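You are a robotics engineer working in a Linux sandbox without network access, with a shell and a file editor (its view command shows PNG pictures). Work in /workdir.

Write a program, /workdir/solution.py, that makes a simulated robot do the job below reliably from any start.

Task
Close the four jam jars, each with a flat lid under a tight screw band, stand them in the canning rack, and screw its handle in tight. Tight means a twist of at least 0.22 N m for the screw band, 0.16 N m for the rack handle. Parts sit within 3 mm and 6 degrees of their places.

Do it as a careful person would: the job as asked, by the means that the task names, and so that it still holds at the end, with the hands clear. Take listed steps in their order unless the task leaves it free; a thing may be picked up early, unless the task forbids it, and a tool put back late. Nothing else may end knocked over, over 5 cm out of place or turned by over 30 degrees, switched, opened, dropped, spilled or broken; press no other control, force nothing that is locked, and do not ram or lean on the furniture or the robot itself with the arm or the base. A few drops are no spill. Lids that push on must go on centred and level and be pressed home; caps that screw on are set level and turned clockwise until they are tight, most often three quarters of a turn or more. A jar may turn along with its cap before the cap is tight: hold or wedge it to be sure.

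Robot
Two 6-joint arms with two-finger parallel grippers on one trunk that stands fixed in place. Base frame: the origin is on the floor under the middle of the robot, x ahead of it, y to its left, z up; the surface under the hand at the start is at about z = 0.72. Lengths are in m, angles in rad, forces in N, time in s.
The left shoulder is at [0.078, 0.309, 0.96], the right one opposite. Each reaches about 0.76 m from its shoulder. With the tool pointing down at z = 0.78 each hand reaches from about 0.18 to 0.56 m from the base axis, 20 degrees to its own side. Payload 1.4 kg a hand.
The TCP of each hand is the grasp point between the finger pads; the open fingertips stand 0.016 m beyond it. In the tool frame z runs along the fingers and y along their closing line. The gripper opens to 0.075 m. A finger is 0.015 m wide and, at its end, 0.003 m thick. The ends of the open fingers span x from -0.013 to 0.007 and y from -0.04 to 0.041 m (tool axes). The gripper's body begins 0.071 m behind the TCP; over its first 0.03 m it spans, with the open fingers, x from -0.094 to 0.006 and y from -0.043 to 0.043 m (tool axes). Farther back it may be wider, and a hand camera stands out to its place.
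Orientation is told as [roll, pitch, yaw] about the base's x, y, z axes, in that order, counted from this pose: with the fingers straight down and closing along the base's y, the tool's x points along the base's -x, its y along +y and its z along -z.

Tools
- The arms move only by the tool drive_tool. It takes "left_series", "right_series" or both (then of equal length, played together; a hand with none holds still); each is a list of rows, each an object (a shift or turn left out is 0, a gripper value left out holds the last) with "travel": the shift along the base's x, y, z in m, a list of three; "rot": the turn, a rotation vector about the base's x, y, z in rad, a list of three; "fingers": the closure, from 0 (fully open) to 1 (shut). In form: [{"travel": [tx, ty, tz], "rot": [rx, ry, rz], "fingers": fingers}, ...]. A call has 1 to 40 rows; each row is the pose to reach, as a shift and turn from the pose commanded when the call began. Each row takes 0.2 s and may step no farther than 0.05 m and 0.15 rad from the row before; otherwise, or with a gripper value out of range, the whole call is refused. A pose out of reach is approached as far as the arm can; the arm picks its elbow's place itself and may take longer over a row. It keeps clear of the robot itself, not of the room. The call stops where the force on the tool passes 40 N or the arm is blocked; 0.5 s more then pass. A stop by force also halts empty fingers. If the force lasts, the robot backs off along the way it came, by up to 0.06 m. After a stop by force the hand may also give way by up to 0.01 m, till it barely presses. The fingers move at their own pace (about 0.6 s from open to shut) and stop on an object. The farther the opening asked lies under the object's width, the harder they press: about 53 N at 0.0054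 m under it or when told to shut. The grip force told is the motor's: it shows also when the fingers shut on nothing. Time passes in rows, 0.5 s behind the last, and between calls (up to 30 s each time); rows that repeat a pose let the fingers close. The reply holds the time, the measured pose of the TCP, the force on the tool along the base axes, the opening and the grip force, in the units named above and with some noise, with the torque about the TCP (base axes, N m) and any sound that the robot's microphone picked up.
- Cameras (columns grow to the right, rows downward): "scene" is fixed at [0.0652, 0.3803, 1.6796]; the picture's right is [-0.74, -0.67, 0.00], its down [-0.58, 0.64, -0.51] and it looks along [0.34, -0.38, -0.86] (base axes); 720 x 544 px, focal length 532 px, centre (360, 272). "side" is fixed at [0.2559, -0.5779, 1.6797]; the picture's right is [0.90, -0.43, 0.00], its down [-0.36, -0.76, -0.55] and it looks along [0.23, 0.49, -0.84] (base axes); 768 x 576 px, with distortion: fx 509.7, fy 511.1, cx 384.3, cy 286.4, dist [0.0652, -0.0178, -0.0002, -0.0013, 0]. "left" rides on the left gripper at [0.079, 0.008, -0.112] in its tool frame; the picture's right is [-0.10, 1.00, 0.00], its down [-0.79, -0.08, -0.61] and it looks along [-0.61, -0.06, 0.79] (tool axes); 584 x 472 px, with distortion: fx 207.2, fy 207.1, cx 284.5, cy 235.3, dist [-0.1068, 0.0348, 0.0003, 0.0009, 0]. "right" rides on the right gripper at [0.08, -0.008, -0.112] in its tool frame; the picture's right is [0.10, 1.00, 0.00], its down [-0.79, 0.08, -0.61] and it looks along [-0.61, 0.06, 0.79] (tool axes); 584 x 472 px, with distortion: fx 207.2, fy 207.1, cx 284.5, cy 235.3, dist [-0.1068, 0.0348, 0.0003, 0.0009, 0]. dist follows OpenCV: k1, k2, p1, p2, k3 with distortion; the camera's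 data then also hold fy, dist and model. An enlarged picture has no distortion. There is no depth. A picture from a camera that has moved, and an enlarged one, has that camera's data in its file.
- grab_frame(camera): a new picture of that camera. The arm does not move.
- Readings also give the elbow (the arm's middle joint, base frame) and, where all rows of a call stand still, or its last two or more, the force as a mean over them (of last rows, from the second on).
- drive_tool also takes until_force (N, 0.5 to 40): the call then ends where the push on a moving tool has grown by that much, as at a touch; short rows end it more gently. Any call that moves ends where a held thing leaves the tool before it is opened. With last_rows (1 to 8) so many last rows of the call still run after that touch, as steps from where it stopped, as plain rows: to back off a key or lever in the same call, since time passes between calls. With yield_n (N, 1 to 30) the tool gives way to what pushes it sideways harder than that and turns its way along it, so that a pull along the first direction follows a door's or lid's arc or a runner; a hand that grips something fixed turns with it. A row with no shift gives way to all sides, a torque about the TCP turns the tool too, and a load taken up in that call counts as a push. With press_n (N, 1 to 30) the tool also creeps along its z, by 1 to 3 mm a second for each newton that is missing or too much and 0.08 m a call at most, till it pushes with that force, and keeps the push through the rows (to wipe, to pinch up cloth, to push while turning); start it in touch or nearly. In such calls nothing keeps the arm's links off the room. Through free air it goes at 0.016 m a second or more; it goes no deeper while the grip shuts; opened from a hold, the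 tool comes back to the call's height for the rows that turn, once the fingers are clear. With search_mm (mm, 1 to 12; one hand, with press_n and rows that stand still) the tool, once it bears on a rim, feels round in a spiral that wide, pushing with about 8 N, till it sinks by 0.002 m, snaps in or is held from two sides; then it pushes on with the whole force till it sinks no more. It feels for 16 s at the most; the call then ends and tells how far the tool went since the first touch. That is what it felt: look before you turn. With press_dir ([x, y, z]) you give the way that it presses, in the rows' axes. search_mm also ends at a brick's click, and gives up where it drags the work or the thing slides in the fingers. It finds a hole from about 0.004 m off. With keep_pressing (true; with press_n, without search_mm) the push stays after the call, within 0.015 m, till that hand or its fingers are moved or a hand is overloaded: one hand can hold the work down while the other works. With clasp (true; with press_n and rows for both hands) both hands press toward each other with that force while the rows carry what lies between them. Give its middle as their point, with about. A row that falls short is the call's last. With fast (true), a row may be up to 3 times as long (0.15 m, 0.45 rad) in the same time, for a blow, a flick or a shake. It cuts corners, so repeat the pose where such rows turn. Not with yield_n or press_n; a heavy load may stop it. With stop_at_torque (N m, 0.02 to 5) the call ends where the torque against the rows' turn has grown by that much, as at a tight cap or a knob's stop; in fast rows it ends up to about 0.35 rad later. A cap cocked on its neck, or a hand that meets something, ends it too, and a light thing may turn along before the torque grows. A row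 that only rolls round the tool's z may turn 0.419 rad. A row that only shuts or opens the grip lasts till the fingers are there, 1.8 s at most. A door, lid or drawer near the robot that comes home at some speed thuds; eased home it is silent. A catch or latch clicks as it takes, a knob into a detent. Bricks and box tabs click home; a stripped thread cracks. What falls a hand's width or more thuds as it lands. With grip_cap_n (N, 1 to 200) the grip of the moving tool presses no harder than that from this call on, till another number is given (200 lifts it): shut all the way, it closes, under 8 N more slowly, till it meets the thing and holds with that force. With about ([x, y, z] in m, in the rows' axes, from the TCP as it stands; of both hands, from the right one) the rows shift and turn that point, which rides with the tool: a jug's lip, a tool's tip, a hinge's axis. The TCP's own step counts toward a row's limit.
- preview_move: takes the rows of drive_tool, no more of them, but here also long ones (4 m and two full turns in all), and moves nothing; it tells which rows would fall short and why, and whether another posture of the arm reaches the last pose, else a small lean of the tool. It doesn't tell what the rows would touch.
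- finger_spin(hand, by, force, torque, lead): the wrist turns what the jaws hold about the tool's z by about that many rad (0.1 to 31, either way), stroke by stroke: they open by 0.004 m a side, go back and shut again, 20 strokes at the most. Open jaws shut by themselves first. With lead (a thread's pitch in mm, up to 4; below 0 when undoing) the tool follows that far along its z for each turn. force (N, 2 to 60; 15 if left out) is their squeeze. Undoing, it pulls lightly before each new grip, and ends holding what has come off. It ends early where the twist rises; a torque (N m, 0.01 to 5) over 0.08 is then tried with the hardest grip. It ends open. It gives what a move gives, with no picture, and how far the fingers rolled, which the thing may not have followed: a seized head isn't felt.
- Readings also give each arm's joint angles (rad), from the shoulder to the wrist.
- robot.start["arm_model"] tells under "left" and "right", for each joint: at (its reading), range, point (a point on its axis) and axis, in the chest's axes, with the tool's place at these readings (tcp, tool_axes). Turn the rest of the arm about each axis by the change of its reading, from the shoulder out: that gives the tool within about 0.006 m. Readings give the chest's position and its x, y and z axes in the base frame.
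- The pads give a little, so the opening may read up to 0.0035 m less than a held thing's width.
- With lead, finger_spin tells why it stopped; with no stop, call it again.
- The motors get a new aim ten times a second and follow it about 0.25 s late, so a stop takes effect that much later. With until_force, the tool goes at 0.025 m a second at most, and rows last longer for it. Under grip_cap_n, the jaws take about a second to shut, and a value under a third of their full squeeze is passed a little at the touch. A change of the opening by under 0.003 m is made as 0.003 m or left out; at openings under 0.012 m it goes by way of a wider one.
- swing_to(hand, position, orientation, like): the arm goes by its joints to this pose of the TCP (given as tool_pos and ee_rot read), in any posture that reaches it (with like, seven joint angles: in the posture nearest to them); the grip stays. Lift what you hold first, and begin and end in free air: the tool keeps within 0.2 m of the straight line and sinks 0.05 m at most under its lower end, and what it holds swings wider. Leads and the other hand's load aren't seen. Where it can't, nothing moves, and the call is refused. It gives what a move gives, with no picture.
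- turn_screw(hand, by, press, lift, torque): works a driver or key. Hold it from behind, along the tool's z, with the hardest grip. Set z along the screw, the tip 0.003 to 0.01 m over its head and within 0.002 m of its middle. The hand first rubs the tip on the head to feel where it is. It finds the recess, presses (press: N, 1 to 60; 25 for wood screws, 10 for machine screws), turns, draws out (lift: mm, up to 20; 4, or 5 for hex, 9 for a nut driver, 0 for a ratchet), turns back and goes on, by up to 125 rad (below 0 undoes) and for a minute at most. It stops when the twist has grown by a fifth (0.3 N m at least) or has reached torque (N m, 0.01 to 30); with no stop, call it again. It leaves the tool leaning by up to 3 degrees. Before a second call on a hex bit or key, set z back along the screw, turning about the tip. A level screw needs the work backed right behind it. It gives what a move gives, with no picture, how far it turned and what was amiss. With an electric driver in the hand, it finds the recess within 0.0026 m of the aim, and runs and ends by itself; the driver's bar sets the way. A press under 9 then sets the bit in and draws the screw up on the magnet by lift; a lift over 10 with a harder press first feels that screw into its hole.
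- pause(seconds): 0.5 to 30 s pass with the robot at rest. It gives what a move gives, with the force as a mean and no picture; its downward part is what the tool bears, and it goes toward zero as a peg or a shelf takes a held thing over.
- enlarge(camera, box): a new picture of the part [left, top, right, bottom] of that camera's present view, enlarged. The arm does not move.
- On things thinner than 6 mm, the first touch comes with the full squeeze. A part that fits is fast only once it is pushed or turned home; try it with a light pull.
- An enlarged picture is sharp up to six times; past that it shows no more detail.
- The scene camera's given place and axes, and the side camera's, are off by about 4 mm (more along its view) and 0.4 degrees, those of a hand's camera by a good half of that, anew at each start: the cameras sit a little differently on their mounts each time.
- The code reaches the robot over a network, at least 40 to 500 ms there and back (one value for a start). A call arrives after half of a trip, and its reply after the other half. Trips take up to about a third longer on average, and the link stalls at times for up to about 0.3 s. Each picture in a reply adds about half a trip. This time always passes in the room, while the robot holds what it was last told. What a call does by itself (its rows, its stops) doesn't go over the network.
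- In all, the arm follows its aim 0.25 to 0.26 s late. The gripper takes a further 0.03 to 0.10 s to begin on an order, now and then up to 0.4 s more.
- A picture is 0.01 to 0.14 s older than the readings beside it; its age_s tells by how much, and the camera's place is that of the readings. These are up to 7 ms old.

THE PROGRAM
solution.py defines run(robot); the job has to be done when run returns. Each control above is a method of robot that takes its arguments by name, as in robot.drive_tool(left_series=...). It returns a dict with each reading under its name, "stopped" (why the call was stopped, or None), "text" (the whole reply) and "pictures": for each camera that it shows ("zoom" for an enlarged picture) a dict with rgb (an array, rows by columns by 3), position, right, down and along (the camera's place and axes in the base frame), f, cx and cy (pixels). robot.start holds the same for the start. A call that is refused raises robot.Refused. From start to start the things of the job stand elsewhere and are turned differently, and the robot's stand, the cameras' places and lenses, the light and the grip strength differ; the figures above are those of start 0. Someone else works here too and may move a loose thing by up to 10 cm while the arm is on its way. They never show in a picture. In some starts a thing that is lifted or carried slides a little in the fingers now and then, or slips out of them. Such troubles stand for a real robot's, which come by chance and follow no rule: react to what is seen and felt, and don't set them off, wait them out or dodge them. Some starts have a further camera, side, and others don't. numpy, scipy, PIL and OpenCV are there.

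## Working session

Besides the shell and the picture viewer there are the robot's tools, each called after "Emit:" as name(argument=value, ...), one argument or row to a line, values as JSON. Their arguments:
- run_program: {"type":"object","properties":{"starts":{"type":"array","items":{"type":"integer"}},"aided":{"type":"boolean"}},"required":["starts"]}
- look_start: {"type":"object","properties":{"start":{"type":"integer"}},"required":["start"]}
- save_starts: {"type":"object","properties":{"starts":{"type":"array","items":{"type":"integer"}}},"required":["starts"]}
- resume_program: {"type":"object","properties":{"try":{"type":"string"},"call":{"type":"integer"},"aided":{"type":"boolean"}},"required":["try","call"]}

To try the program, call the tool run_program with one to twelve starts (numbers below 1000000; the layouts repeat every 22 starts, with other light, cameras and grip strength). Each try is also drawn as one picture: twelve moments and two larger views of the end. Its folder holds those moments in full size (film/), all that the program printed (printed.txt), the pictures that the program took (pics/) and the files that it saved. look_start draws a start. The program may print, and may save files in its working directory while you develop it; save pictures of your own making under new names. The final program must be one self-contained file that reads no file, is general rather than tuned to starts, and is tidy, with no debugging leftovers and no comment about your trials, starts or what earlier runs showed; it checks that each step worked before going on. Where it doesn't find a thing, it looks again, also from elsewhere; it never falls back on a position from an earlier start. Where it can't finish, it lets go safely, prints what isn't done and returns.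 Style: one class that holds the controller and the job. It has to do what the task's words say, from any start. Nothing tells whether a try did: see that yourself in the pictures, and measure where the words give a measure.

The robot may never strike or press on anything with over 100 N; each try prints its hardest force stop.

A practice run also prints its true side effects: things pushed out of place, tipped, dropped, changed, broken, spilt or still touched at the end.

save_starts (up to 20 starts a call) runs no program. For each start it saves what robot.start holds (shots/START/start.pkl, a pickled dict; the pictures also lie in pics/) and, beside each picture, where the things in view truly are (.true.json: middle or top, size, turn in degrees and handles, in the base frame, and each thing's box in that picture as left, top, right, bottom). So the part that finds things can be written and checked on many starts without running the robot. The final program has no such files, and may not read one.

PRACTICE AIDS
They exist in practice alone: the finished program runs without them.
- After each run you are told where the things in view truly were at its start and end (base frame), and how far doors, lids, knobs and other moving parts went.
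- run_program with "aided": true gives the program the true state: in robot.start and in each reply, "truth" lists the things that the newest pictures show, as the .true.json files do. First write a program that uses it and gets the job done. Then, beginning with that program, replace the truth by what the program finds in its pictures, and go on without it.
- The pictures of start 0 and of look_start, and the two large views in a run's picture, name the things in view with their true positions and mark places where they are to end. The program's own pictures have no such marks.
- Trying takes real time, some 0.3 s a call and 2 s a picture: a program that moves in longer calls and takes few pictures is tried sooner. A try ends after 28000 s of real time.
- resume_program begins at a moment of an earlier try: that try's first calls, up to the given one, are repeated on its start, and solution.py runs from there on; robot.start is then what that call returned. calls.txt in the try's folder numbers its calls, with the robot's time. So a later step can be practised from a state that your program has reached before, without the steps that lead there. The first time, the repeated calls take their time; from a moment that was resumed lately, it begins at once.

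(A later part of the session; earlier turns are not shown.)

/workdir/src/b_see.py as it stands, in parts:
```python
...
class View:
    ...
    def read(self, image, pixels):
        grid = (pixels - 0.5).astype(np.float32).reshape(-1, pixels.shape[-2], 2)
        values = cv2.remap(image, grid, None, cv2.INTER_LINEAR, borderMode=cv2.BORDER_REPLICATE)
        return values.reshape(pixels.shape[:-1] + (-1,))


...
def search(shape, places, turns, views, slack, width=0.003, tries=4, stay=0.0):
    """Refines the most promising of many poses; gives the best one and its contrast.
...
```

Emit:
run_program(
  starts=[88,89,90,92,93,95,96,97,100,101,102,105],
  aided=true,
)

```text
start 88: the program ran to its end; ended at 2964 s after 1510 calls; force stops 0; side effects: jj handle is still touched; picture: runs/028_start88/film.png
truly, at the start (base frame, m): canning rack middle [0.492, -0.06, 0.737], turned -177.0 degrees; strawberry jam jar middle [0.679, 0.146, 0.769], turned -15.0 degrees; flat lid middle [0.555, 0.155, 0.747], turned -89.0 degrees; strawberry jam jar middle [0.576, 0.321, 0.769], turned -4.0 degrees; flat lid middle [0.554, 0.235, 0.747], turned -89.0 degrees; strawberry jam jar middle [0.634, -0.426, 0.769], turned -111.0 degrees; flat lid middle [0.577, -0.314, 0.747], turned -106.0 degrees; strawberry jam jar middle [0.475, -0.223, 0.769], turned -42.0 degrees; flat lid middle [0.554, -0.391, 0.747], turned -106.0 degrees; screw band middle [0.459, 0.136, 0.743], turned -18.0 degrees; screw band middle [0.432, 0.314, 0.743], turned 22.0 degrees; screw band middle [0.442, -0.467, 0.743], turned -46.0 degrees; screw band middle [0.432, -0.308, 0.741], turned -45.0 degrees; rack handle middle [0.602, -0.472, 0.749], turned 75.0 degrees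; yellow t-shirt middle [0.571, -0.701, 0.752], its own corners (two of the hem, then the upper outer ends) [[0.484, -0.709, 0.722], [0.557, -0.696, 0.721], [0.617, -0.8, 0.721], [0.513, -0.625, 0.721]], the middle of its top edge [0.659, -0.724, 0.722], 21% lying open; jam jar board middle [0.56, -0.388, 0.733], turned -106.0 degrees
truly, at the end (base frame, m): canning rack middle [0.187, -0.557, 0.842], turned 82.0 degrees; strawberry jam jar middle [0.148, -0.512, 0.869], turned 89.0 degrees; flat lid middle [0.147, -0.517, 0.902], turned -89.0 degrees; strawberry jam jar middle [0.235, -0.524, 0.868], turned -148.0 degrees; flat lid middle [0.235, -0.528, 0.901], turned 104.0 degrees; strawberry jam jar middle [0.136, -0.598, 0.857], turned 85.0 degrees; flat lid middle [0.136, -0.604, 0.889], turned 119.0 degrees; strawberry jam jar middle [0.224, -0.61, 0.855], turned -126.0 degrees; flat lid middle [0.224, -0.615, 0.888], turned -170.0 degrees; screw band middle [0.235, -0.528, 0.898], turned -29.0 degrees; screw band middle [0.148, -0.516, 0.899], turned -153.0 degrees; screw band middle [0.136, -0.603, 0.886], turned -108.0 degrees; screw band middle [0.224, -0.614, 0.885], turned 148.0 degrees; rack handle middle [0.187, -0.564, 0.889], turned 32.0 degrees; yellow t-shirt middle [0.571, -0.701, 0.752], its own corners (two of the hem, then the upper outer ends) [[0.484, -0.709, 0.722], [0.557, -0.696, 0.721], [0.617, -0.8, 0.721], [0.513, -0.625, 0.721]], the middle of its top edge [0.659, -0.724, 0.722], 21% lying open
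LEFT ["4 jars aren't closed tight", "4 jars aren't in the rack", "the handle isn't screwed in tight"] calls 1510 cpu 71 troubles 8 1452 the handle doesn't get tight ; 1473 the rack isn't where it was

start 89: the program ran to its end; ended at 1696 s after 747 calls; force stops 0; side effects: none; picture: runs/028_start89/film.png
truly, at the start (base frame, m): canning rack middle [0.499, -0.079, 0.737], turned 5.0 degrees; strawberry jam jar middle [0.686, -0.055, 0.753], turned 7.0 degrees; flat lid middle [0.559, 0.168, 0.747], turned -88.0 degrees; strawberry jam jar middle [0.646, 0.337, 0.769], turned 113.0 degrees; flat lid middle [0.557, 0.248, 0.747], turned -88.0 degrees; strawberry jam jar middle [0.647, -0.29, 0.769], turned -77.0 degrees; flat lid middle [0.557, -0.286, 0.747], turned -92.0 degrees; strawberry jam jar middle [0.644, -0.37, 0.769], turned -52.0 degrees; flat lid middle [0.554, -0.366, 0.747], turned -92.0 degrees; screw band middle [0.445, 0.159, 0.743], turned -16.0 degrees; screw band middle [0.41, 0.298, 0.739], turned -115.0 degrees; screw band middle [0.404, -0.263, 0.737], turned 129.0 degrees; screw band middle [0.412, -0.386, 0.741], turned 136.0 degrees; rack handle middle [0.654, -0.447, 0.749], turned -117.0 degrees; yellow t-shirt middle [0.571, -0.701, 0.752], its own corners (two of the hem, then the upper outer ends) [[0.484, -0.709, 0.722], [0.557, -0.696, 0.721], [0.617, -0.8, 0.721], [0.513, -0.625, 0.721]], the middle of its top edge [0.659, -0.724, 0.722], 21% lying open; jam jar board middle [0.559, -0.361, 0.733], turned -92.0 degrees
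truly, at the end (base frame, m): canning rack middle [0.499, -0.079, 0.737], turned 5.0 degrees; strawberry jam jar middle [0.458, -0.128, 0.758], turned -73.0 degrees; flat lid middle [0.451, -0.038, 0.791], turned -102.0 degrees; strawberry jam jar middle [0.451, -0.039, 0.758], turned 36.0 degrees; flat lid middle [0.458, -0.127, 0.791], turned 65.0 degrees; strawberry jam jar middle [0.547, -0.119, 0.758], turned -93.0 degrees; flat lid middle [0.537, -0.032, 0.791], turned 145.0 degrees; strawberry jam jar middle [0.537, -0.032, 0.758], turned -57.0 degrees; flat lid middle [0.547, -0.119, 0.791], turned 157.0 degrees; screw band middle [0.458, -0.128, 0.788], turned 98.0 degrees; screw band middle [0.451, -0.039, 0.788], turned -126.0 degrees; screw band middle [0.537, -0.032, 0.788], turned 42.0 degrees; screw band middle [0.547, -0.119, 0.788], turned -16.0 degrees; rack handle middle [0.309, -0.156, 0.733], turned -80.0 degrees
LEFT ["the handle isn't screwed in tight"] calls 747 cpu 80 troubles 8 153 the band isn't where it should be ; 644 no handle is within reach ; 652 no handle is within reach ; 683 the rack isn't where it should be ; 697 the rack isn't where it should be ; 711 the rack isn't where it should be

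start 90: the program ran to its end; ended at 2453 s after 1007 calls; force stops 0; side effects: none; picture: runs/028_start90/film.png
truly, at the start (base frame, m): canning rack middle [0.504, -0.082, 0.737], turned 101.0 degrees; strawberry jam jar middle [0.689, 0.013, 0.753], turned -154.0 degrees; flat lid middle [0.551, 0.116, 0.747], turned -92.0 degrees; strawberry jam jar middle [0.627, 0.26, 0.769], turned 10.0 degrees; flat lid middle [0.553, 0.196, 0.747], turned -92.0 degrees; strawberry jam jar middle [0.487, -0.201, 0.748], turned -179.0 degrees; flat lid middle [0.558, -0.325, 0.747], turned -90.0 degrees; strawberry jam jar middle [0.637, -0.348, 0.769], turned 79.0 degrees; flat lid middle [0.558, -0.405, 0.747], turned -90.0 degrees; screw band middle [0.484, 0.105, 0.743], turned 0.0 degrees; screw band middle [0.483, 0.18, 0.743], turned -86.0 degrees; screw band middle [0.459, -0.491, 0.743], turned 141.0 degrees; screw band middle [0.38, -0.304, 0.727], turned -65.0 degrees; rack handle middle [0.708, -0.469, 0.743], turned -2.0 degrees; jam jar board middle [0.563, -0.4, 0.733], turned -90.0 degrees; jam jar board middle [0.558, 0.191, 0.732], turned -92.0 degrees
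truly, at the end (base frame, m): canning rack middle [0.501, -0.068, 0.737], turned 96.0 degrees; strawberry jam jar middle [0.461, -0.115, 0.758], turned 101.0 degrees; flat lid middle [0.461, -0.116, 0.791], turned -162.0 degrees; strawberry jam jar middle [0.452, -0.028, 0.758], turned -1.0 degrees; flat lid middle [0.451, -0.027, 0.791], turned 2.0 degrees; strawberry jam jar middle [0.541, -0.019, 0.758], turned 126.0 degrees; flat lid middle [0.54, -0.019, 0.791], turned -17.0 degrees; strawberry jam jar middle [0.549, -0.108, 0.758], turned -106.0 degrees; flat lid middle [0.549, -0.108, 0.791], turned -122.0 degrees; screw band middle [0.461, -0.115, 0.788], turned 4.0 degrees; screw band middle [0.452, -0.028, 0.788], turned 17.0 degrees; screw band middle [0.549, -0.108, 0.788], turned 176.0 degrees; screw band middle [0.541, -0.019, 0.788], turned -49.0 degrees; rack handle middle [0.499, -0.066, 0.772], turned -136.0 degrees
LEFT ["the handle isn't screwed in tight"] calls 1007 cpu 153 troubles 10 136 stopped in row 6 (left hand): the held thing left  ; 393 the fingers missed the lid ; 539 the lid doesn't sit on its jar ; 805 the handle isn't where it should be ; 847 the handle isn't where it should be ; 879 the handle isn't seen

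start 92: the program ran to its end; ended at 1612 s after 592 calls; force stops 0; side effects: jj band1 is still touched; picture: runs/028_start92/film.png
truly, at the start (base frame, m): canning rack middle [0.421, -0.066, 0.737], turned -45.0 degrees; strawberry jam jar middle [0.625, -0.082, 0.753], turned -82.0 degrees; flat lid middle [0.509, 0.157, 0.747], turned -87.0 degrees; strawberry jam jar middle [0.714, 0.245, 0.747], turned 95.0 degrees; flat lid middle [0.505, 0.237, 0.747], turned -87.0 degrees; strawberry jam jar middle [0.757, -0.403, 0.747], turned -92.0 degrees; flat lid middle [0.561, -0.3, 0.747], turned -92.0 degrees; strawberry jam jar middle [0.476, -0.499, 0.769], turned -68.0 degrees; flat lid middle [0.557, -0.38, 0.747], turned -92.0 degrees; screw band middle [0.408, 0.14, 0.743], turned -3.0 degrees; screw band middle [0.415, 0.309, 0.743], turned -62.0 degrees; screw band middle [0.452, -0.274, 0.743], turned 14.0 degrees; screw band middle [0.392, -0.374, 0.727], turned 128.0 degrees; rack handle middle [0.631, -0.427, 0.749], turned -137.0 degrees; jam jar board middle [0.51, 0.232, 0.732], turned -87.0 degrees; yellow t-shirt middle [0.571, -0.701, 0.752], its own corners (two of the hem, then the upper outer ends) [[0.484, -0.709, 0.722], [0.557, -0.696, 0.721], [0.617, -0.8, 0.721], [0.513, -0.625, 0.721]], the middle of its top edge [0.659, -0.724, 0.722], 21% lying open
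truly, at the end (base frame, m): canning rack middle [0.486, -0.131, 0.737], turned -44.0 degrees; strawberry jam jar middle [0.291, 0.268, 0.753], turned 143.0 degrees; flat lid middle [0.317, 0.117, 0.786], turned -146.0 degrees; strawberry jam jar middle [0.316, 0.117, 0.753], turned 79.0 degrees; flat lid middle [0.29, 0.267, 0.786], turned 146.0 degrees; strawberry jam jar middle [0.304, -0.046, 0.748], turned 1.0 degrees; flat lid middle [0.294, -0.301, 0.786], turned -55.0 degrees; strawberry jam jar middle [0.294, -0.301, 0.753], turned 156.0 degrees; flat lid middle [0.557, -0.38, 0.747], turned -92.0 degrees; screw band middle [0.291, 0.268, 0.783], turned 130.0 degrees; screw band middle [0.316, 0.117, 0.783], turned 169.0 degrees; screw band middle [0.452, -0.274, 0.743], turned 14.0 degrees; screw band middle [0.294, -0.301, 0.783], turned -18.0 degrees; rack handle middle [0.634, -0.431, 0.749], turned -64.0 degrees; jam jar board middle [0.51, 0.232, 0.732], turned -87.0 degrees; jam jar board middle [0.562, -0.375, 0.733], turned -92.0 degrees
LEFT ["1 jars aren't closed tight", "4 jars aren't in the rack", "the handle isn't screwed in tight"] calls 592 cpu 176 troubles 8 492 no jar is within reach ; 502 no jar is within reach ; 511 the jar isn't where it should be ; 549 the jar isn't where it was ; 559 the jar isn't where it was ; 589 the hand fell short of its pose

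start 93: the program crashed; ended at 2436 s after 1138 calls; force stops 0; side effects: none; picture: runs/028_start93/film.png
truly, at the start (base frame, m): canning rack middle [0.569, -0.025, 0.737], turned -12.0 degrees; strawberry jam jar middle [0.646, 0.146, 0.769], turned 168.0 degrees; flat lid middle [0.556, 0.191, 0.747], turned -97.0 degrees; strawberry jam jar middle [0.486, 0.255, 0.769], turned -34.0 degrees; flat lid middle [0.566, 0.27, 0.747], turned -97.0 degrees; strawberry jam jar middle [0.581, -0.407, 0.769], turned -18.0 degrees; flat lid middle [0.492, -0.226, 0.747], turned -87.0 degrees; strawberry jam jar middle [0.706, -0.291, 0.748], turned 96.0 degrees; flat lid middle [0.497, -0.306, 0.747], turned -87.0 degrees; screw band middle [0.382, 0.051, 0.727], turned 75.0 degrees; screw band middle [0.49, 0.352, 0.743], turned -95.0 degrees; screw band middle [0.328, -0.301, 0.727], turned -132.0 degrees; screw band middle [0.414, -0.311, 0.743], turned -87.0 degrees; rack handle middle [0.428, -0.21, 0.749], turned 56.0 degrees; jam jar board middle [0.571, 0.265, 0.732], turned -97.0 degrees; jam jar board middle [0.502, -0.301, 0.733], turned -87.0 degrees
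truly, at the end (base frame, m): canning rack middle [0.548, -0.027, 0.737], turned -10.0 degrees; strawberry jam jar middle [0.599, 0.008, 0.758], turned 40.0 degrees; flat lid middle [0.6, 0.008, 0.791], turned 0.0 degrees; strawberry jam jar middle [0.514, 0.024, 0.758], turned -72.0 degrees; flat lid middle [0.514, 0.024, 0.791], turned -117.0 degrees; strawberry jam jar middle [0.584, -0.079, 0.758], turned 66.0 degrees; flat lid middle [0.496, -0.063, 0.791], turned 59.0 degrees; strawberry jam jar middle [0.496, -0.064, 0.758], turned 95.0 degrees; flat lid middle [0.584, -0.079, 0.791], turned 81.0 degrees; screw band middle [0.514, 0.024, 0.788], turned -37.0 degrees; screw band middle [0.599, 0.008, 0.788], turned -111.0 degrees; screw band middle [0.496, -0.064, 0.788], turned -87.0 degrees; screw band middle [0.584, -0.079, 0.788], turned 28.0 degrees; rack handle middle [0.548, -0.027, 0.784], turned 60.0 degrees
Traceback (most recent call last):
  File "solution.py", line 1925, in run
    def run(robot): X(robot).go()
                    ~~~~~~~~~~~^^
  File "solution.py", line 1912, in go
    with contextlib.redirect_stdout(io.StringIO()) as out: left = self.work()
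                                                                  ~~~~~~~~~^^
  File "solution.py", line 1796, in work
    self.next_step()
    ~~~~~~~~~~~~~~^^
  File "solution.py", line 1894, in next_step
    try: super().next_step()
         ~~~~~~~~~~~~~~~~~^^
  File "solution.py", line 1765, in next_step
    return last(thing)
  File "solution.py", line 1699, in rack_jar
    goal = max(free, key=lambda seat: seat[0, 3])
ValueError: max() iterable argument is empty

start 95: the program ran to its end; ended at 1854 s after 757 calls; force stops 0; side effects: none; picture: runs/028_start95/film.png
truly, at the start (base frame, m): canning rack middle [0.453, -0.067, 0.737], turned -154.0 degrees; strawberry jam jar middle [0.631, 0.117, 0.769], turned 19.0 degrees; flat lid middle [0.558, 0.155, 0.747], turned -90.0 degrees; strawberry jam jar middle [0.652, 0.295, 0.769], turned 98.0 degrees; flat lid middle [0.558, 0.235, 0.747], turned -90.0 degrees; strawberry jam jar middle [0.659, -0.457, 0.769], turned -21.0 degrees; flat lid middle [0.558, -0.275, 0.747], turned -90.0 degrees; strawberry jam jar middle [0.671, -0.36, 0.769], turned 11.0 degrees; flat lid middle [0.558, -0.355, 0.747], turned -90.0 degrees; screw band middle [0.42, 0.113, 0.738], turned -8.0 degrees; screw band middle [0.572, 0.321, 0.743], turned -82.0 degrees; screw band middle [0.475, -0.275, 0.743], turned -90.0 degrees; screw band middle [0.452, -0.455, 0.743], turned 151.0 degrees; rack handle middle [0.589, -0.494, 0.74], turned -48.0 degrees; yellow t-shirt middle [0.571, -0.701, 0.752], its own corners (two of the hem, then the upper outer ends) [[0.484, -0.709, 0.722], [0.557, -0.696, 0.721], [0.617, -0.8, 0.721], [0.513, -0.625, 0.721]], the middle of its top edge [0.659,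 -0.724, 0.722], 21% lying open; jam jar board middle [0.563, 0.23, 0.732], turned -90.0 degrees
truly, at the end (base frame, m): canning rack middle [0.453, -0.067, 0.737], turned -154.0 degrees; strawberry jam jar middle [0.393, -0.046, 0.758], turned 75.0 degrees; flat lid middle [0.432, -0.125, 0.791], turned 18.0 degrees; strawberry jam jar middle [0.432, -0.125, 0.758], turned -64.0 degrees; flat lid middle [0.393, -0.046, 0.791], turned 96.0 degrees; strawberry jam jar middle [0.473, -0.008, 0.758], turned -2.0 degrees; flat lid middle [0.51, -0.088, 0.791], turned -87.0 degrees; strawberry jam jar middle [0.51, -0.088, 0.758], turned -59.0 degrees; flat lid middle [0.473, -0.009, 0.791], turned -161.0 degrees; screw band middle [0.393, -0.046, 0.788], turned -55.0 degrees; screw band middle [0.432, -0.125, 0.788], turned -83.0 degrees; screw band middle [0.51, -0.088, 0.788], turned 171.0 degrees; screw band middle [0.473, -0.008, 0.788], turned 34.0 degrees; rack handle middle [0.292, -0.165, 0.733], turned -140.0 degrees
LEFT ["the handle isn't screwed in tight"] calls 757 cpu 54 troubles 7 679 the right camera faces away ; 691 the right camera faces away ; 703 the right camera faces away ; 715 the right camera faces away ; 725 the right camera faces away ; 736 the right camera faces away

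start 96: the program crashed; ended at 3134 s after 1455 calls; force stops 0; side effects: none; picture: runs/028_start96/film.png
truly, at the start (base frame, m): canning rack middle [0.468, -0.02, 0.737], turned -15.0 degrees; strawberry jam jar middle [0.675, 0.115, 0.76], turned 145.0 degrees; flat lid middle [0.558, 0.205, 0.747], turned -90.0 degrees; strawberry jam jar middle [0.702, 0.259, 0.769], turned -14.0 degrees; flat lid middle [0.558, 0.285, 0.747], turned -90.0 degrees; strawberry jam jar middle [0.593, -0.394, 0.769], turned -65.0 degrees; flat lid middle [0.558, -0.225, 0.747], turned -90.0 degrees; strawberry jam jar middle [0.628, -0.288, 0.769], turned -88.0 degrees; flat lid middle [0.558, -0.305, 0.747], turned -90.0 degrees; screw band middle [0.404, 0.206, 0.736], turned -164.0 degrees; screw band middle [0.443, 0.323, 0.743], turned 165.0 degrees; screw band middle [0.475, -0.225, 0.743], turned -90.0 degrees; screw band middle [0.38, -0.244, 0.727], turned -101.0 degrees; rack handle middle [0.507, -0.438, 0.743], turned -54.0 degrees; jam jar board middle [0.563, 0.28, 0.732], turned -90.0 degrees; jam jar board middle [0.563, -0.3, 0.733], turned -90.0 degrees
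truly, at the end (base frame, m): canning rack middle [0.456, -0.025, 0.737], turned -16.0 degrees; strawberry jam jar middle [0.51, 0.005, 0.758], turned 57.0 degrees; flat lid middle [0.402, -0.054, 0.791], turned 45.0 degrees; strawberry jam jar middle [0.425, 0.031, 0.758], turned -135.0 degrees; flat lid middle [0.425, 0.031, 0.791], turned -4.0 degrees; strawberry jam jar middle [0.486, -0.079, 0.758], turned 109.0 degrees; flat lid middle [0.486, -0.079, 0.791], turned 91.0 degrees; strawberry jam jar middle [0.402, -0.053, 0.758], turned -41.0 degrees; flat lid middle [0.509, 0.005, 0.791], turned 35.0 degrees; screw band middle [0.425, 0.031, 0.788], turned 118.0 degrees; screw band middle [0.402, -0.053, 0.788], turned 75.0 degrees; screw band middle [0.51, 0.005, 0.788], turned -55.0 degrees; screw band middle [0.486, -0.079, 0.788], turned -147.0 degrees; rack handle middle [0.456, -0.025, 0.784], turned 52.0 degrees
Traceback (most recent call last):
  File "solution.py", line 1925, in run
    def run(robot): X(robot).go()
                    ~~~~~~~~~~~^^
  File "solution.py", line 1912, in go
    with contextlib.redirect_stdout(io.StringIO()) as out: left = self.work()
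                                                                  ~~~~~~~~~^^
  File "solution.py", line 1796, in work
    self.next_step()
    ~~~~~~~~~~~~~~^^
  File "solution.py", line 1894, in next_step
    try: super().next_step()
         ~~~~~~~~~~~~~~~~~^^
  File "solution.py", line 1765, in next_step
    return last(thing)
  File "solution.py", line 1699, in rack_jar
    goal = max(free, key=lambda seat: seat[0, 3])
ValueError: max() iterable argument is empty

start 97: the program ran to its end; ended at 1964 s after 739 calls; force stops 0; side effects: none; picture: runs/028_start97/film.png
truly, at the start (base frame, m): canning rack middle [0.466, -0.063, 0.737], turned 78.0 degrees; strawberry jam jar middle [0.704, 0.152, 0.769], turned -103.0 degrees; flat lid middle [0.561, 0.149, 0.747], turned -91.0 degrees; strawberry jam jar middle [0.66, 0.282, 0.769], turned -124.0 degrees; flat lid middle [0.563, 0.229, 0.747], turned -91.0 degrees; strawberry jam jar middle [0.648, -0.275, 0.769], turned -75.0 degrees; flat lid middle [0.558, -0.275, 0.747], turned -90.0 degrees; strawberry jam jar middle [0.63, -0.427, 0.769], turned -101.0 degrees; flat lid middle [0.558, -0.355, 0.747], turned -90.0 degrees; screw band middle [0.393, 0.118, 0.727], turned 164.0 degrees; screw band middle [0.537, 0.305, 0.743], turned 25.0 degrees; screw band middle [0.379, -0.331, 0.727], turned -45.0 degrees; screw band middle [0.471, -0.325, 0.743], turned 56.0 degrees; rack handle middle [0.537, -0.498, 0.743], turned -175.0 degrees; jam jar board middle [0.568, 0.224, 0.732], turned -91.0 degrees; jam jar board middle [0.563, -0.35, 0.733], turned -90.0 degrees
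truly, at the end (base frame, m): canning rack middle [0.465, -0.063, 0.737], turned 78.0 degrees; strawberry jam jar middle [0.43, -0.01, 0.758], turned 123.0 degrees; flat lid middle [0.412, -0.096, 0.791], turned -123.0 degrees; strawberry jam jar middle [0.412, -0.096, 0.758], turned -47.0 degrees; flat lid middle [0.43, -0.01, 0.791], turned -31.0 degrees; strawberry jam jar middle [0.499, -0.113, 0.758], turned 106.0 degrees; flat lid middle [0.499, -0.113, 0.791], turned 42.0 degrees; strawberry jam jar middle [0.518, -0.029, 0.758], turned 174.0 degrees; flat lid middle [0.517, -0.029, 0.791], turned -127.0 degrees; screw band middle [0.412, -0.096, 0.788], turned 148.0 degrees; screw band middle [0.43, -0.01, 0.788], turned -30.0 degrees; screw band middle [0.499, -0.113, 0.788], turned -41.0 degrees; screw band middle [0.518, -0.029, 0.788], turned -86.0 degrees; rack handle middle [0.327, -0.302, 0.733], turned 25.0 degrees
LEFT ["the handle isn't screwed in tight"] calls 739 cpu 54 troubles 7 664 the rack isn't where it should be ; 675 the rack isn't where it should be ; 686 the rack isn't where it should be ; 697 the rack isn't where it should be ; 708 the rack isn't where it should be ; 719 the rack isn't where it should be

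start 100: the program ran to its end; ended at 1423 s after 581 calls; force stops 0; side effects: none; picture: runs/028_start100/film.png
truly, at the start (base frame, m): canning rack middle [0.595, -0.113, 0.737], turned -17.0 degrees; strawberry jam jar middle [0.659, 0.081, 0.769], turned 159.0 degrees; flat lid middle [0.558, 0.105, 0.747], turned -90.0 degrees; strawberry jam jar middle [0.699, 0.197, 0.769], turned 10.0 degrees; flat lid middle [0.558, 0.185, 0.747], turned -90.0 degrees; strawberry jam jar middle [0.72, -0.319, 0.759], turned -19.0 degrees; flat lid middle [0.531, -0.346, 0.747], turned -87.0 degrees; strawberry jam jar middle [0.67, -0.459, 0.769], turned -177.0 degrees; flat lid middle [0.535, -0.426, 0.747], turned -87.0 degrees; screw band middle [0.416, 0.065, 0.738], turned -110.0 degrees; screw band middle [0.58, 0.264, 0.743], turned 6.0 degrees; screw band middle [0.355, -0.367, 0.727], turned -132.0 degrees; screw band middle [0.361, -0.465, 0.727], turned -134.0 degrees; rack handle middle [0.472, -0.529, 0.749], turned 111.0 degrees; jam jar board middle [0.563, 0.18, 0.732], turned -90.0 degrees; jam jar board middle [0.54, -0.42, 0.733], turned -87.0 degrees
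truly, at the end (base frame, m): canning rack middle [0.595, -0.113, 0.737], turned -17.0 degrees; strawberry jam jar middle [0.288, 0.26, 0.753], turned -111.0 degrees; flat lid middle [0.304, 0.152, 0.786], turned 162.0 degrees; strawberry jam jar middle [0.304, 0.153, 0.753], turned 7.0 degrees; flat lid middle [0.288, 0.26, 0.786], turned 73.0 degrees; strawberry jam jar middle [0.72, -0.319, 0.759], turned -19.0 degrees; flat lid middle [0.291, -0.257, 0.786], turned -127.0 degrees; strawberry jam jar middle [0.291, -0.258, 0.753], turned 78.0 degrees; flat lid middle [0.535, -0.426, 0.747], turned -87.0 degrees; screw band middle [0.288, 0.26, 0.783], turned 172.0 degrees; screw band middle [0.304, 0.153, 0.783], turned 144.0 degrees; screw band middle [0.291, -0.258, 0.783], turned 56.0 degrees; screw band middle [0.361, -0.465, 0.727], turned -134.0 degrees; rack handle middle [0.472, -0.526, 0.749], turned 101.0 degrees
LEFT ["1 jars aren't closed tight", "4 jars aren't in the rack", "the handle isn't screwed in tight"] calls 581 cpu 125 troubles 7 466 a jar isn't seen ; 505 a jar isn't seen ; 540 a jar isn't seen ; 566 no jar is within reach ; 571 no jar is within reach ; 576 no jar is within reach

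start 101: the program ran to its end; ended at 3093 s after 1369 calls; force stops 0; side effects: none; picture: runs/028_start101/film.png
truly, at the start (base frame, m): canning rack middle [0.461, -0.065, 0.737], turned -11.0 degrees; strawberry jam jar middle [0.639, 0.036, 0.747], turned -171.0 degrees; flat lid middle [0.548, 0.147, 0.747], turned -83.0 degrees; strawberry jam jar middle [0.649, 0.281, 0.769], turned -38.0 degrees; flat lid middle [0.538, 0.227, 0.747], turned -83.0 degrees; strawberry jam jar middle [0.683, -0.319, 0.769], turned 9.0 degrees; flat lid middle [0.543, -0.291, 0.747], turned -95.0 degrees; strawberry jam jar middle [0.652, -0.449, 0.769], turned -9.0 degrees; flat lid middle [0.535, -0.371, 0.747], turned -95.0 degrees; screw band middle [0.39, 0.124, 0.735], turned 87.0 degrees; screw band middle [0.441, 0.307, 0.743], turned -137.0 degrees; screw band middle [0.46, -0.284, 0.743], turned -95.0 degrees; screw band middle [0.371, -0.338, 0.727], turned -46.0 degrees; rack handle middle [0.454, -0.49, 0.743], turned -84.0 degrees; yellow t-shirt middle [0.571, -0.701, 0.752], its own corners (two of the hem, then the upper outer ends) [[0.484, -0.709, 0.722], [0.557, -0.696, 0.721], [0.617, -0.8, 0.721], [0.513, -0.625, 0.721]], the middle of its top edge [0.659, -0.724, 0.722], 21% lying open; jam jar board middle [0.541, -0.366, 0.733], turned -95.0 degrees
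truly, at the end (base frame, m): canning rack middle [0.461, -0.063, 0.737], turned -14.0 degrees; strawberry jam jar middle [0.427, -0.009, 0.758], turned 171.0 degrees; flat lid middle [0.407, -0.094, 0.791], turned 55.0 degrees; strawberry jam jar middle [0.408, -0.094, 0.758], turned 163.0 degrees; flat lid middle [0.428, -0.008, 0.791], turned 41.0 degrees; strawberry jam jar middle [0.515, -0.03, 0.758], turned 160.0 degrees; flat lid middle [0.514, -0.03, 0.791], turned -63.0 degrees; strawberry jam jar middle [0.492, -0.116, 0.758], turned -69.0 degrees; flat lid middle [0.492, -0.117, 0.791], turned -52.0 degrees; screw band middle [0.408, -0.094, 0.788], turned 36.0 degrees; screw band middle [0.427, -0.009, 0.788], turned 59.0 degrees; screw band middle [0.492, -0.116, 0.788], turned -150.0 degrees; screw band middle [0.515, -0.03, 0.788], turned -34.0 degrees; rack handle middle [0.461, -0.063, 0.783], turned -90.0 degrees
LEFT [] calls 1369 cpu 83 troubles 3 142 the jar isn't where it should be

start 102: the program ran to its end; ended at 2241 s after 908 calls; force stops 0; side effects: none; picture: runs/028_start102/film.png
truly, at the start (base frame, m): canning rack middle [0.44, -0.139, 0.737], turned -93.0 degrees; strawberry jam jar middle [0.669, 0.062, 0.769], turned -37.0 degrees; flat lid middle [0.551, 0.083, 0.747], turned -81.0 degrees; strawberry jam jar middle [0.575, 0.253, 0.769], turned -150.0 degrees; flat lid middle [0.537, 0.162, 0.747], turned -81.0 degrees; strawberry jam jar middle [0.757, -0.405, 0.747], turned 89.0 degrees; flat lid middle [0.558, -0.325, 0.747], turned -90.0 degrees; strawberry jam jar middle [0.648, -0.494, 0.769], turned -108.0 degrees; flat lid middle [0.558, -0.405, 0.747], turned -90.0 degrees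; screw band middle [0.43, 0.067, 0.743], turned 9.0 degrees; screw band middle [0.425, 0.149, 0.743], turned -139.0 degrees; screw band middle [0.403, -0.322, 0.736], turned -66.0 degrees; screw band middle [0.418, -0.493, 0.741], turned -138.0 degrees; rack handle middle [0.543, -0.515, 0.744], turned -92.0 degrees; jam jar board middle [0.543, 0.158, 0.732], turned -81.0 degrees; jam jar board middle [0.563, -0.4, 0.733], turned -90.0 degrees
truly, at the end (base frame, m): canning rack middle [0.44, -0.14, 0.737], turned -93.0 degrees; strawberry jam jar middle [0.397, -0.093, 0.758], turned 147.0 degrees; flat lid middle [0.394, -0.181, 0.791], turned 173.0 degrees; strawberry jam jar middle [0.394, -0.181, 0.758], turned 6.0 degrees; flat lid middle [0.397, -0.094, 0.791], turned 155.0 degrees; strawberry jam jar middle [0.485, -0.098, 0.758], turned 176.0 degrees; flat lid middle [0.485, -0.098, 0.791], turned 64.0 degrees; strawberry jam jar middle [0.484, -0.186, 0.758], turned 121.0 degrees; flat lid middle [0.484, -0.186, 0.791], turned -130.0 degrees; screw band middle [0.397, -0.093, 0.788], turned 176.0 degrees; screw band middle [0.394, -0.181, 0.788], turned -14.0 degrees; screw band middle [0.484, -0.186, 0.788], turned -162.0 degrees; screw band middle [0.485, -0.098, 0.788], turned 120.0 degrees; rack handle middle [0.443, -0.186, 0.74], turned -10.0 degrees
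LEFT ["the handle isn't screwed in tight"] calls 908 cpu 121 troubles 9 117 no room to put the jar ; 257 the lid isn't where it was ; 758 the handle isn't where it should be ; 775 the handle isn't where it should be ; 811 the handle isn't seen ; 841 the handle isn't seen

start 105: the program ran to its end; ended at 465 s after 175 calls; force stops 0; side effects: none; picture: runs/028_start105/film.png
truly, at the start (base frame, m): canning rack middle [0.573, -0.058, 0.737], turned -65.0 degrees; strawberry jam jar middle [0.732, 0.141, 0.747], turned 87.0 degrees; flat lid middle [0.54, 0.163, 0.747], turned -91.0 degrees; strawberry jam jar middle [0.443, 0.329, 0.769], turned 39.0 degrees; flat lid middle [0.541, 0.243, 0.747], turned -91.0 degrees; strawberry jam jar middle [0.657, -0.257, 0.769], turned -25.0 degrees; flat lid middle [0.55, -0.268, 0.747], turned -90.0 degrees; strawberry jam jar middle [0.613, -0.533, 0.747], turned 177.0 degrees; flat lid middle [0.55, -0.348, 0.747], turned -90.0 degrees; screw band middle [0.37, 0.086, 0.727], turned -172.0 degrees; screw band middle [0.458, 0.244, 0.743], turned -91.0 degrees; screw band middle [0.393, -0.293, 0.736], turned 172.0 degrees; screw band middle [0.431, -0.375, 0.743], turned 164.0 degrees; rack handle middle [0.536, -0.419, 0.749], turned 101.0 degrees; jam jar board middle [0.546, 0.238, 0.732], turned -91.0 degrees; jam jar board middle [0.555, -0.343, 0.733], turned -90.0 degrees
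truly, at the end (base frame, m): canning rack middle [0.573, -0.058, 0.737], turned -65.0 degrees; strawberry jam jar middle [0.732, 0.141, 0.747], turned 87.0 degrees; flat lid middle [0.54, 0.163, 0.747], turned -91.0 degrees; strawberry jam jar middle [0.313, 0.267, 0.753], turned -58.0 degrees; flat lid middle [0.541, 0.243, 0.747], turned -91.0 degrees; strawberry jam jar middle [0.315, -0.367, 0.753], turned 17.0 degrees; flat lid middle [0.55, -0.268, 0.747], turned -90.0 degrees; strawberry jam jar middle [0.613, -0.533, 0.747], turned 177.0 degrees; flat lid middle [0.55, -0.348, 0.747], turned -90.0 degrees; screw band middle [0.37, 0.086, 0.727], turned -172.0 degrees; screw band middle [0.458, 0.244, 0.743], turned -91.0 degrees; screw band middle [0.386, -0.284, 0.727], turned 166.0 degrees; screw band middle [0.431, -0.375, 0.743], turned 164.0 degrees; rack handle middle [0.536, -0.419, 0.749], turned 101.0 degrees
LEFT ["4 jars aren't closed tight", "4 jars aren't in the rack", "the handle isn't screwed in tight"] calls 175 cpu 57 troubles 7 98 the fingers missed the jar ; 111 the fingers missed the jar ; 123 the fingers missed the jar ; 136 the fingers missed the jar ; 150 the fingers missed the jar ; 162 the fingers missed the jar
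```

```bash
cd /workdir; cat > hl.sh <<'E'
#!/bin/bash
# handle part of a log: hl.sh RUN lines
f=$(ls -d runs/*$1)/log.txt; n=$(grep -n "sight handle\|no handle\|handle isn't seen" $f | head -1 | cut -d: -f1); echo "== $1"; tail -n +$n $f | head -${2:-30} | cut -c1-150 | sed 's/   */ /g'
E
chmod +x hl.sh; ./hl.sh 028_start101 28; tail -12 runs/028_start101/log.txt | cut -c1-150; ./hl.sh 028_start88 16; tail -22 runs/028_start88/log.txt | cut -c1-150| sed 's/   */ /g'
```

```text
== 028_start101
774 sight handle 2.3 v1 moved -0.7 1.0 0.1 err 3.3 0.2 -2.0 tilt 72/73
778 grasp right handle [ 0.463 -0.493 0.741] gap 30.7 lean 35 to axis -37
780 grip handle 1.4 slid -3.2 -0.4 5.8 1.5deg err 1.4 -0.7 -4.7 tilt 2/2
781 sight rack 2.1 v1 moved 2.4 -0.5 0.2 err 0.7 0.9
784 insert 16.5 17.0 2.2
787 sight handle 1.4 v1 moved -0.3 -0.9 0.8 err -0.8 0.4 -0.6 | rack 0.0 0.0 -50.0
787 step 1955.0 [3, 3, 3, 3]
790 sight handle 1.7 v1 moved 0.4 -0.8 1.5 err -0.3 -0.4 0.9 | rack 0.0 0.0 -50.0
793 grasp right handle [ 0.466 -0.069 0.788] gap 31.0 lean 8 to axis 7
795 stop stopped in row 10 (right hand): the torque grew by the amount asked; t
795 turn 43 of 188 True tilt 8
809 strain -25deg 0.04 -0.00
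814 sight handle 1.6 v1 moved 2.4 -2.3 1.4 err 0.7 -0.9 1.5 | rack 0.0 0.0 -50.0
816 grasp right handle [ 0.467 -0.07 0.789] gap 30.8 lean 8 to axis 7
819 turn -173 of 188 False tilt 8
825 sight handle 1.4 v1 moved 3.5 -5.8 0.9 err 1.2 -2.1 2.4 | rack 0.0 0.0 -49.0
830 grasp right handle [ 0.467 -0.07 0.788] gap 30.8 lean 9 to axis 8
832 stop stopped in row 3 (right hand): the torque grew by the amount asked; th
832 turn 4 of 188 True tilt 9
846 strain -19deg 0.03 -0.00
851 sight handle 1.7 v1 moved 0.1 0.8 0.0 err -0.2 -0.5 2.1 | rack 0.0 0.0 -49.0
855 grasp right handle [ 0.466 -0.069 0.788] gap 30.8 lean 8 to axis 7
857 stop stopped in row 26 (right hand): the torque grew by the amount asked; t
857 turn 126 of 188 True tilt 8
871 strain -15deg 0.03 -0.01
876 sight handle 1.6 v1 moved 3.6 -6.8 0.3 err 0.9 -1.9 1.7 | rack 0.0 0.0 -49.0
885 grasp right handle [ 0.467 -0.07 0.788] gap 31.3 lean 16 to axis 15
887 stop stopped in row 3 (right hand): the torque grew by the amount asked; th
1332    sight handle  1.5 v1 moved -0.1 0.4 0.2  err 0.1 -1.2 2.4 | rack 0.0 0.0 -46.0
1337    grasp right handle [ 0.467 -0.068  0.785] gap 30.7 lean 8 to axis 8
1339    stop stopped in row 3 (right hand): the torque grew by the amount asked; th
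1339    turn 2 of 188 True tilt 8
1341    strain -0deg 0.22 0.01
1346    sight handle  1.7 v1 moved 0.9 1.3 1.1  err 1.0 -0.8 2.5 | rack 0.0 0.0 -46.0
1351    grasp right handle [ 0.468 -0.067  0.786] gap 30.6 lean 8 to axis 7
1353    stop stopped in row 3 (right hand): the torque grew by the amount asked; th
1353    turn 1 of 188 True tilt 8
1356    strain -1deg 0.30 0.03
1360    sight handle  1.6 v1 moved 0.0 0.1 -0.3  err 0.4 -0.9 2.1 | rack 0.0 0.0 -46.0
1369 survey 3 views 1s missing [0, 0, 0, 0]
== 028_start88
626 sight handle 2.4 v1 moved -2.4 -0.2 0.7 err -2.6 -0.5 -0.1 tilt 84/84
634 grasp right handle [ 0.596 -0.468 0.749] gap 30.8 lean 39 to axis -45
637 grip handle 1.6 slid 0.5 0.6 0.6 0.3deg err -0.2 0.6 2.7 tilt 2/2
638 sight rack 2.1 v1 moved -0.7 0.1 -0.8 err -0.4 0.2
648 insert 14.6 17.3 16.9 18.7 18.1 15.4 19.2 15.5 17.8 4.5
651 sight handle 1.2 v1 moved 0.3 -0.1 1.2 err -1.7 1.6 2.9 | rack 0.0 0.0 -50.0
651 step 1526.3 [3, 3, 3, 3]
653 sight handle 1.6 v1 moved 2.3 -3.5 1.7 err 0.6 -1.9 4.6 | rack 0.0 0.0 -50.0
660 grasp right handle [ 0.49 -0.059 0.792] gap 30.4 lean 8 to axis 8
662 stop stopped in row 3 (right hand): the torque grew by the amount asked; th
662 turn 3 of 188 True tilt 8
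676 strain -21deg 0.02 -0.01
681 sight handle 1.4 v1 moved 2.1 -2.6 -0.1 err 0.2 -2.3 3.6 | rack 0.0 0.0 -50.0
684 grasp right handle [ 0.489 -0.059 0.791] gap 30.4 lean 8 to axis 7
686 stop stopped in row 3 (right hand): the torque grew by the amount asked; th
686 turn 2 of 188 True tilt 8
1397 strain -20deg 0.01 0.02
1402 sight handle 1.6 v1 moved 1.2 -2.6 1.3 err -0.7 -3.9 4.3 tilt 2/0 | rack 0.0 0.0 -48.0
1405 grasp right handle [ 0.479 -0.062 0.789] gap 31.2 lean 8 to axis 8
1407 stop stopped in row 7 (right hand): the torque grew by the amount asked; th
1407 turn 31 of 188 True tilt 8
1421 strain -18deg 0.08 0.02
1426 sight handle 1.5 v1 moved 2.7 -3.2 0.2 err -0.7 -3.4 3.3 | rack 0.0 0.0 -48.0
1436 grasp right handle [ 0.479 -0.061 0.788] gap 30.8 lean 7 to axis 7
1438 stop stopped in row 2 (right hand): the torque grew by the amount asked; th
1438 turn 0 of 188 True tilt 7
1452 strain -17deg 0.06 0.01
1452 !! the handle doesn't get tight @screw_in
1461 survey 3 views 1s missing [0, 0, 0, 0]
1461 old rack [ 0.488 -0.056 0.724] err 9.6 2.2
1461 old jar 2 [ 0.447 -0.102 0.757] err 10.9 1.0 -0.9 | lid 1.0 -1.0 33.0 | band 0.0 0.0 30.0
1461 old jar 2 [ 0.534 -0.097 0.757] err 8.8 3.3 -0.8 | lid 0.0 0.0 33.0 | band 0.0 0.0 30.0
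1461 step 2901.4 [3, 3, 3, 3]
1463 sight handle 1.7 v1 moved -1.5 0.4 -0.2 err -1.9 -1.2 2.2 | rack 0.0 0.0 -48.0
1470 grasp right handle [ 0.476 -0.059 0.787] gap 30.8 lean 16 to axis 15
1472 grip handle 1.7 slid 1.7 1.0 -0.3 1.5deg err -5.5 -3.5 4.7 tilt 7/2 | rack -2.0 -1.0 -48.0 t2
1473 sight rack 1.6 v1 moved -16.5 -7.7 6.0 err 0.1 0.6 tilt 0/2
1473 !! the rack isn't where it was @mount/bring
```

```bash
cd /workdir; for r in 101 88 93 96; do echo "== $r"; python3 - <<E
import re
L=open('runs/028_start$r/log.txt').read().split('\n')
i=[k for k,l in enumerate(L) if 'sight handle' in l][0]; out=[]
for l in L[i:]:
    m=re.search(r'turn (-?\d+) of (\d+) (\w+) tilt (\d+)',l)
    if m: out.append('T%s%s'%(m[1],'!' if m[3]=='True' else ''))
    m=re.search(r'strain (-?\d+)deg (\S+)',l)
    if m: out.append('s%s/%s'%(m[1][1:],m[2][1:]))
    m=re.search(r'sight handle.*\| rack (\S+) (\S+) -(\d+)',l)
    if m: out.append('[%s]'%m[3])
    if '!!' in l: out.append(l[:60])
print(' '.join(out))
E
done; cat lg2.py
```

```text
== 101
[50] [50] T43! s25/.04 [50] T-173 [49] T4! s19/.03 [49] T126! s15/.03 [49] T0! s17/.10 [49] T0! s21/.04 [49] T0! s20/.07 [49] T0! s17/.05 [49] T1! s15/.05 [49] T51! s24/.04 [49] T-174 [48] T1! s18/0.01 [48] T0! s21/.05 [48] T1! s19/.07 [48] T88! s16/.02 [48] T5! s8/.09 [48] T-174 [47] T120! s19/.03 [47] T1! s11/.10 [47] T144! s7/.26 [46] T1! s0/.18 [46] T1! s0/.14 [46] T2! s0/.20 [46] T1! s1/.23 [46] T2! s0/.22 [46] T1! s1/.30 [46]
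== 88
[50] [50] T3! s21/.02 [50] T2! s17/.04 [50] T1! s19/.03 [50] T0! s21/.01 [50] T1! s17/.02 [50] T0! s22/.03 [50] T0! s23/.01 [50] T2! s16/.04 [50] T1! s13/.03 [50] T0! s19/.04 [50] T0! s21/.03 [50] T1! s14/.06 [50] T0! s16/.02 [49] T1! s19/.05 [49] T0! s18/.01 [49] T1! s16/.04 [49] T0! s17/.04 [49] T73! s20/.07 [49] T1! s18/.03 [49] T0! s19/0.01 [49] T0! s21/.04 [49] T1! s19/.05 [49] T0! s16/.06 [49] T0! s19/.04 [49] T1! s15/.01 [49] T0! s17/.01 [49] T71! s21/.07 [48] T15! s20/.01 [48] T31! s18/.08 [48] T0! s17/.06 1452 !! the handle doesn't get tight @screw_in [48] 1473 !! the rack isn't where it was @mount/bring
== 93
[50] [50] T38! s2/.07 [50] T1! s0/.09 [50] T111 [50] T112 [49] T1! s1/.12 [49] T113 [49] T64! s2/0.00 [49] T64! s1/.02 [49] T0! s0/.12 [49] T112 [48] T112 [48] T10! s1/.12 [48] T-0! s1/.09 [48] T1! s1/.10 [48] T1! s/.10 [48] T-0! s1/.06 [48] T2! s/.06 [48] T1! s0/.06 [48] T1! s1/.06 [48] T5! s0/.09 [48] T1! s0/.07 [48] T2! s0/.05 [48] T0! s0/.07 [48] T105 [48] T68! s1/.06 [48] T112 [47] T49! s3/.03 [47] T70! s1/.01 [47] T2! s1/.07 [47] T113 1110 !! the handle doesn't get tight @screw_in [47] 1130 !! the rack isn't where it was @mount/bring
== 96
[50] [50] T3! s23/.09 [50] T1! s18/.05 [50] T1! s15/.02 [50] T-174 [50] T13! s17/.09 [49] T1! s19/.04 [49] T0! s22/.04 [49] T1! s19/.05 [49] T0! s18/0.02 [49] T1! s15/.03 [49] T-174 [49] T1! s17/.04 [49] T-174 [48] T0! s17/.00 [48] T0! s18/.02 [48] T0! s17/.05 [48] T0! s16/.03 [48] T0! s17/.08 [48] T1! s19/.01 [48] T0! s19/.05 [48] T0! s21/.04 [48] T0! s17/.03 [48] T0! s19/.03 [48] T1! s19/.04 [47] T0! s20/.06 [47] T0! s21/.05 [47] T0! s22/.03 [47] T0! s21/.09 [47] T0! s16/.07 [47] T79! s21/.08 1446 !! the handle doesn't get tight @screw_in
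# lg2.py RUN arm from to : readings by call number
import sys,glob,pickle,numpy as np
r=glob.glob('/workdir/runs/*'+sys.argv[1])[-1]; L=pickle.load(open(r+'/state.pkl','rb'))['log']; a=int(sys.argv[2]=='right')
np.set_printoptions(precision=1,suppress=True,linewidth=170)
for c,o,st,text,arms,n in L:
    if int(sys.argv[3])<=n<=int(sys.argv[4]):
        q,P,F,T,g,cmd=arms[a]; snd=[l for l in text.split('\n') if 'sound' in l.lower() or 'hear' in l.lower()]
        print(n,c[:5],P[:3,3]*1e3,'z',P[:3,2].round(2).tolist(),'F',F,'T',T.round(2).tolist(),'gap %.1f'%(g*1e3),(st or '')[:40],snd[0][:80] if snd else '')
```

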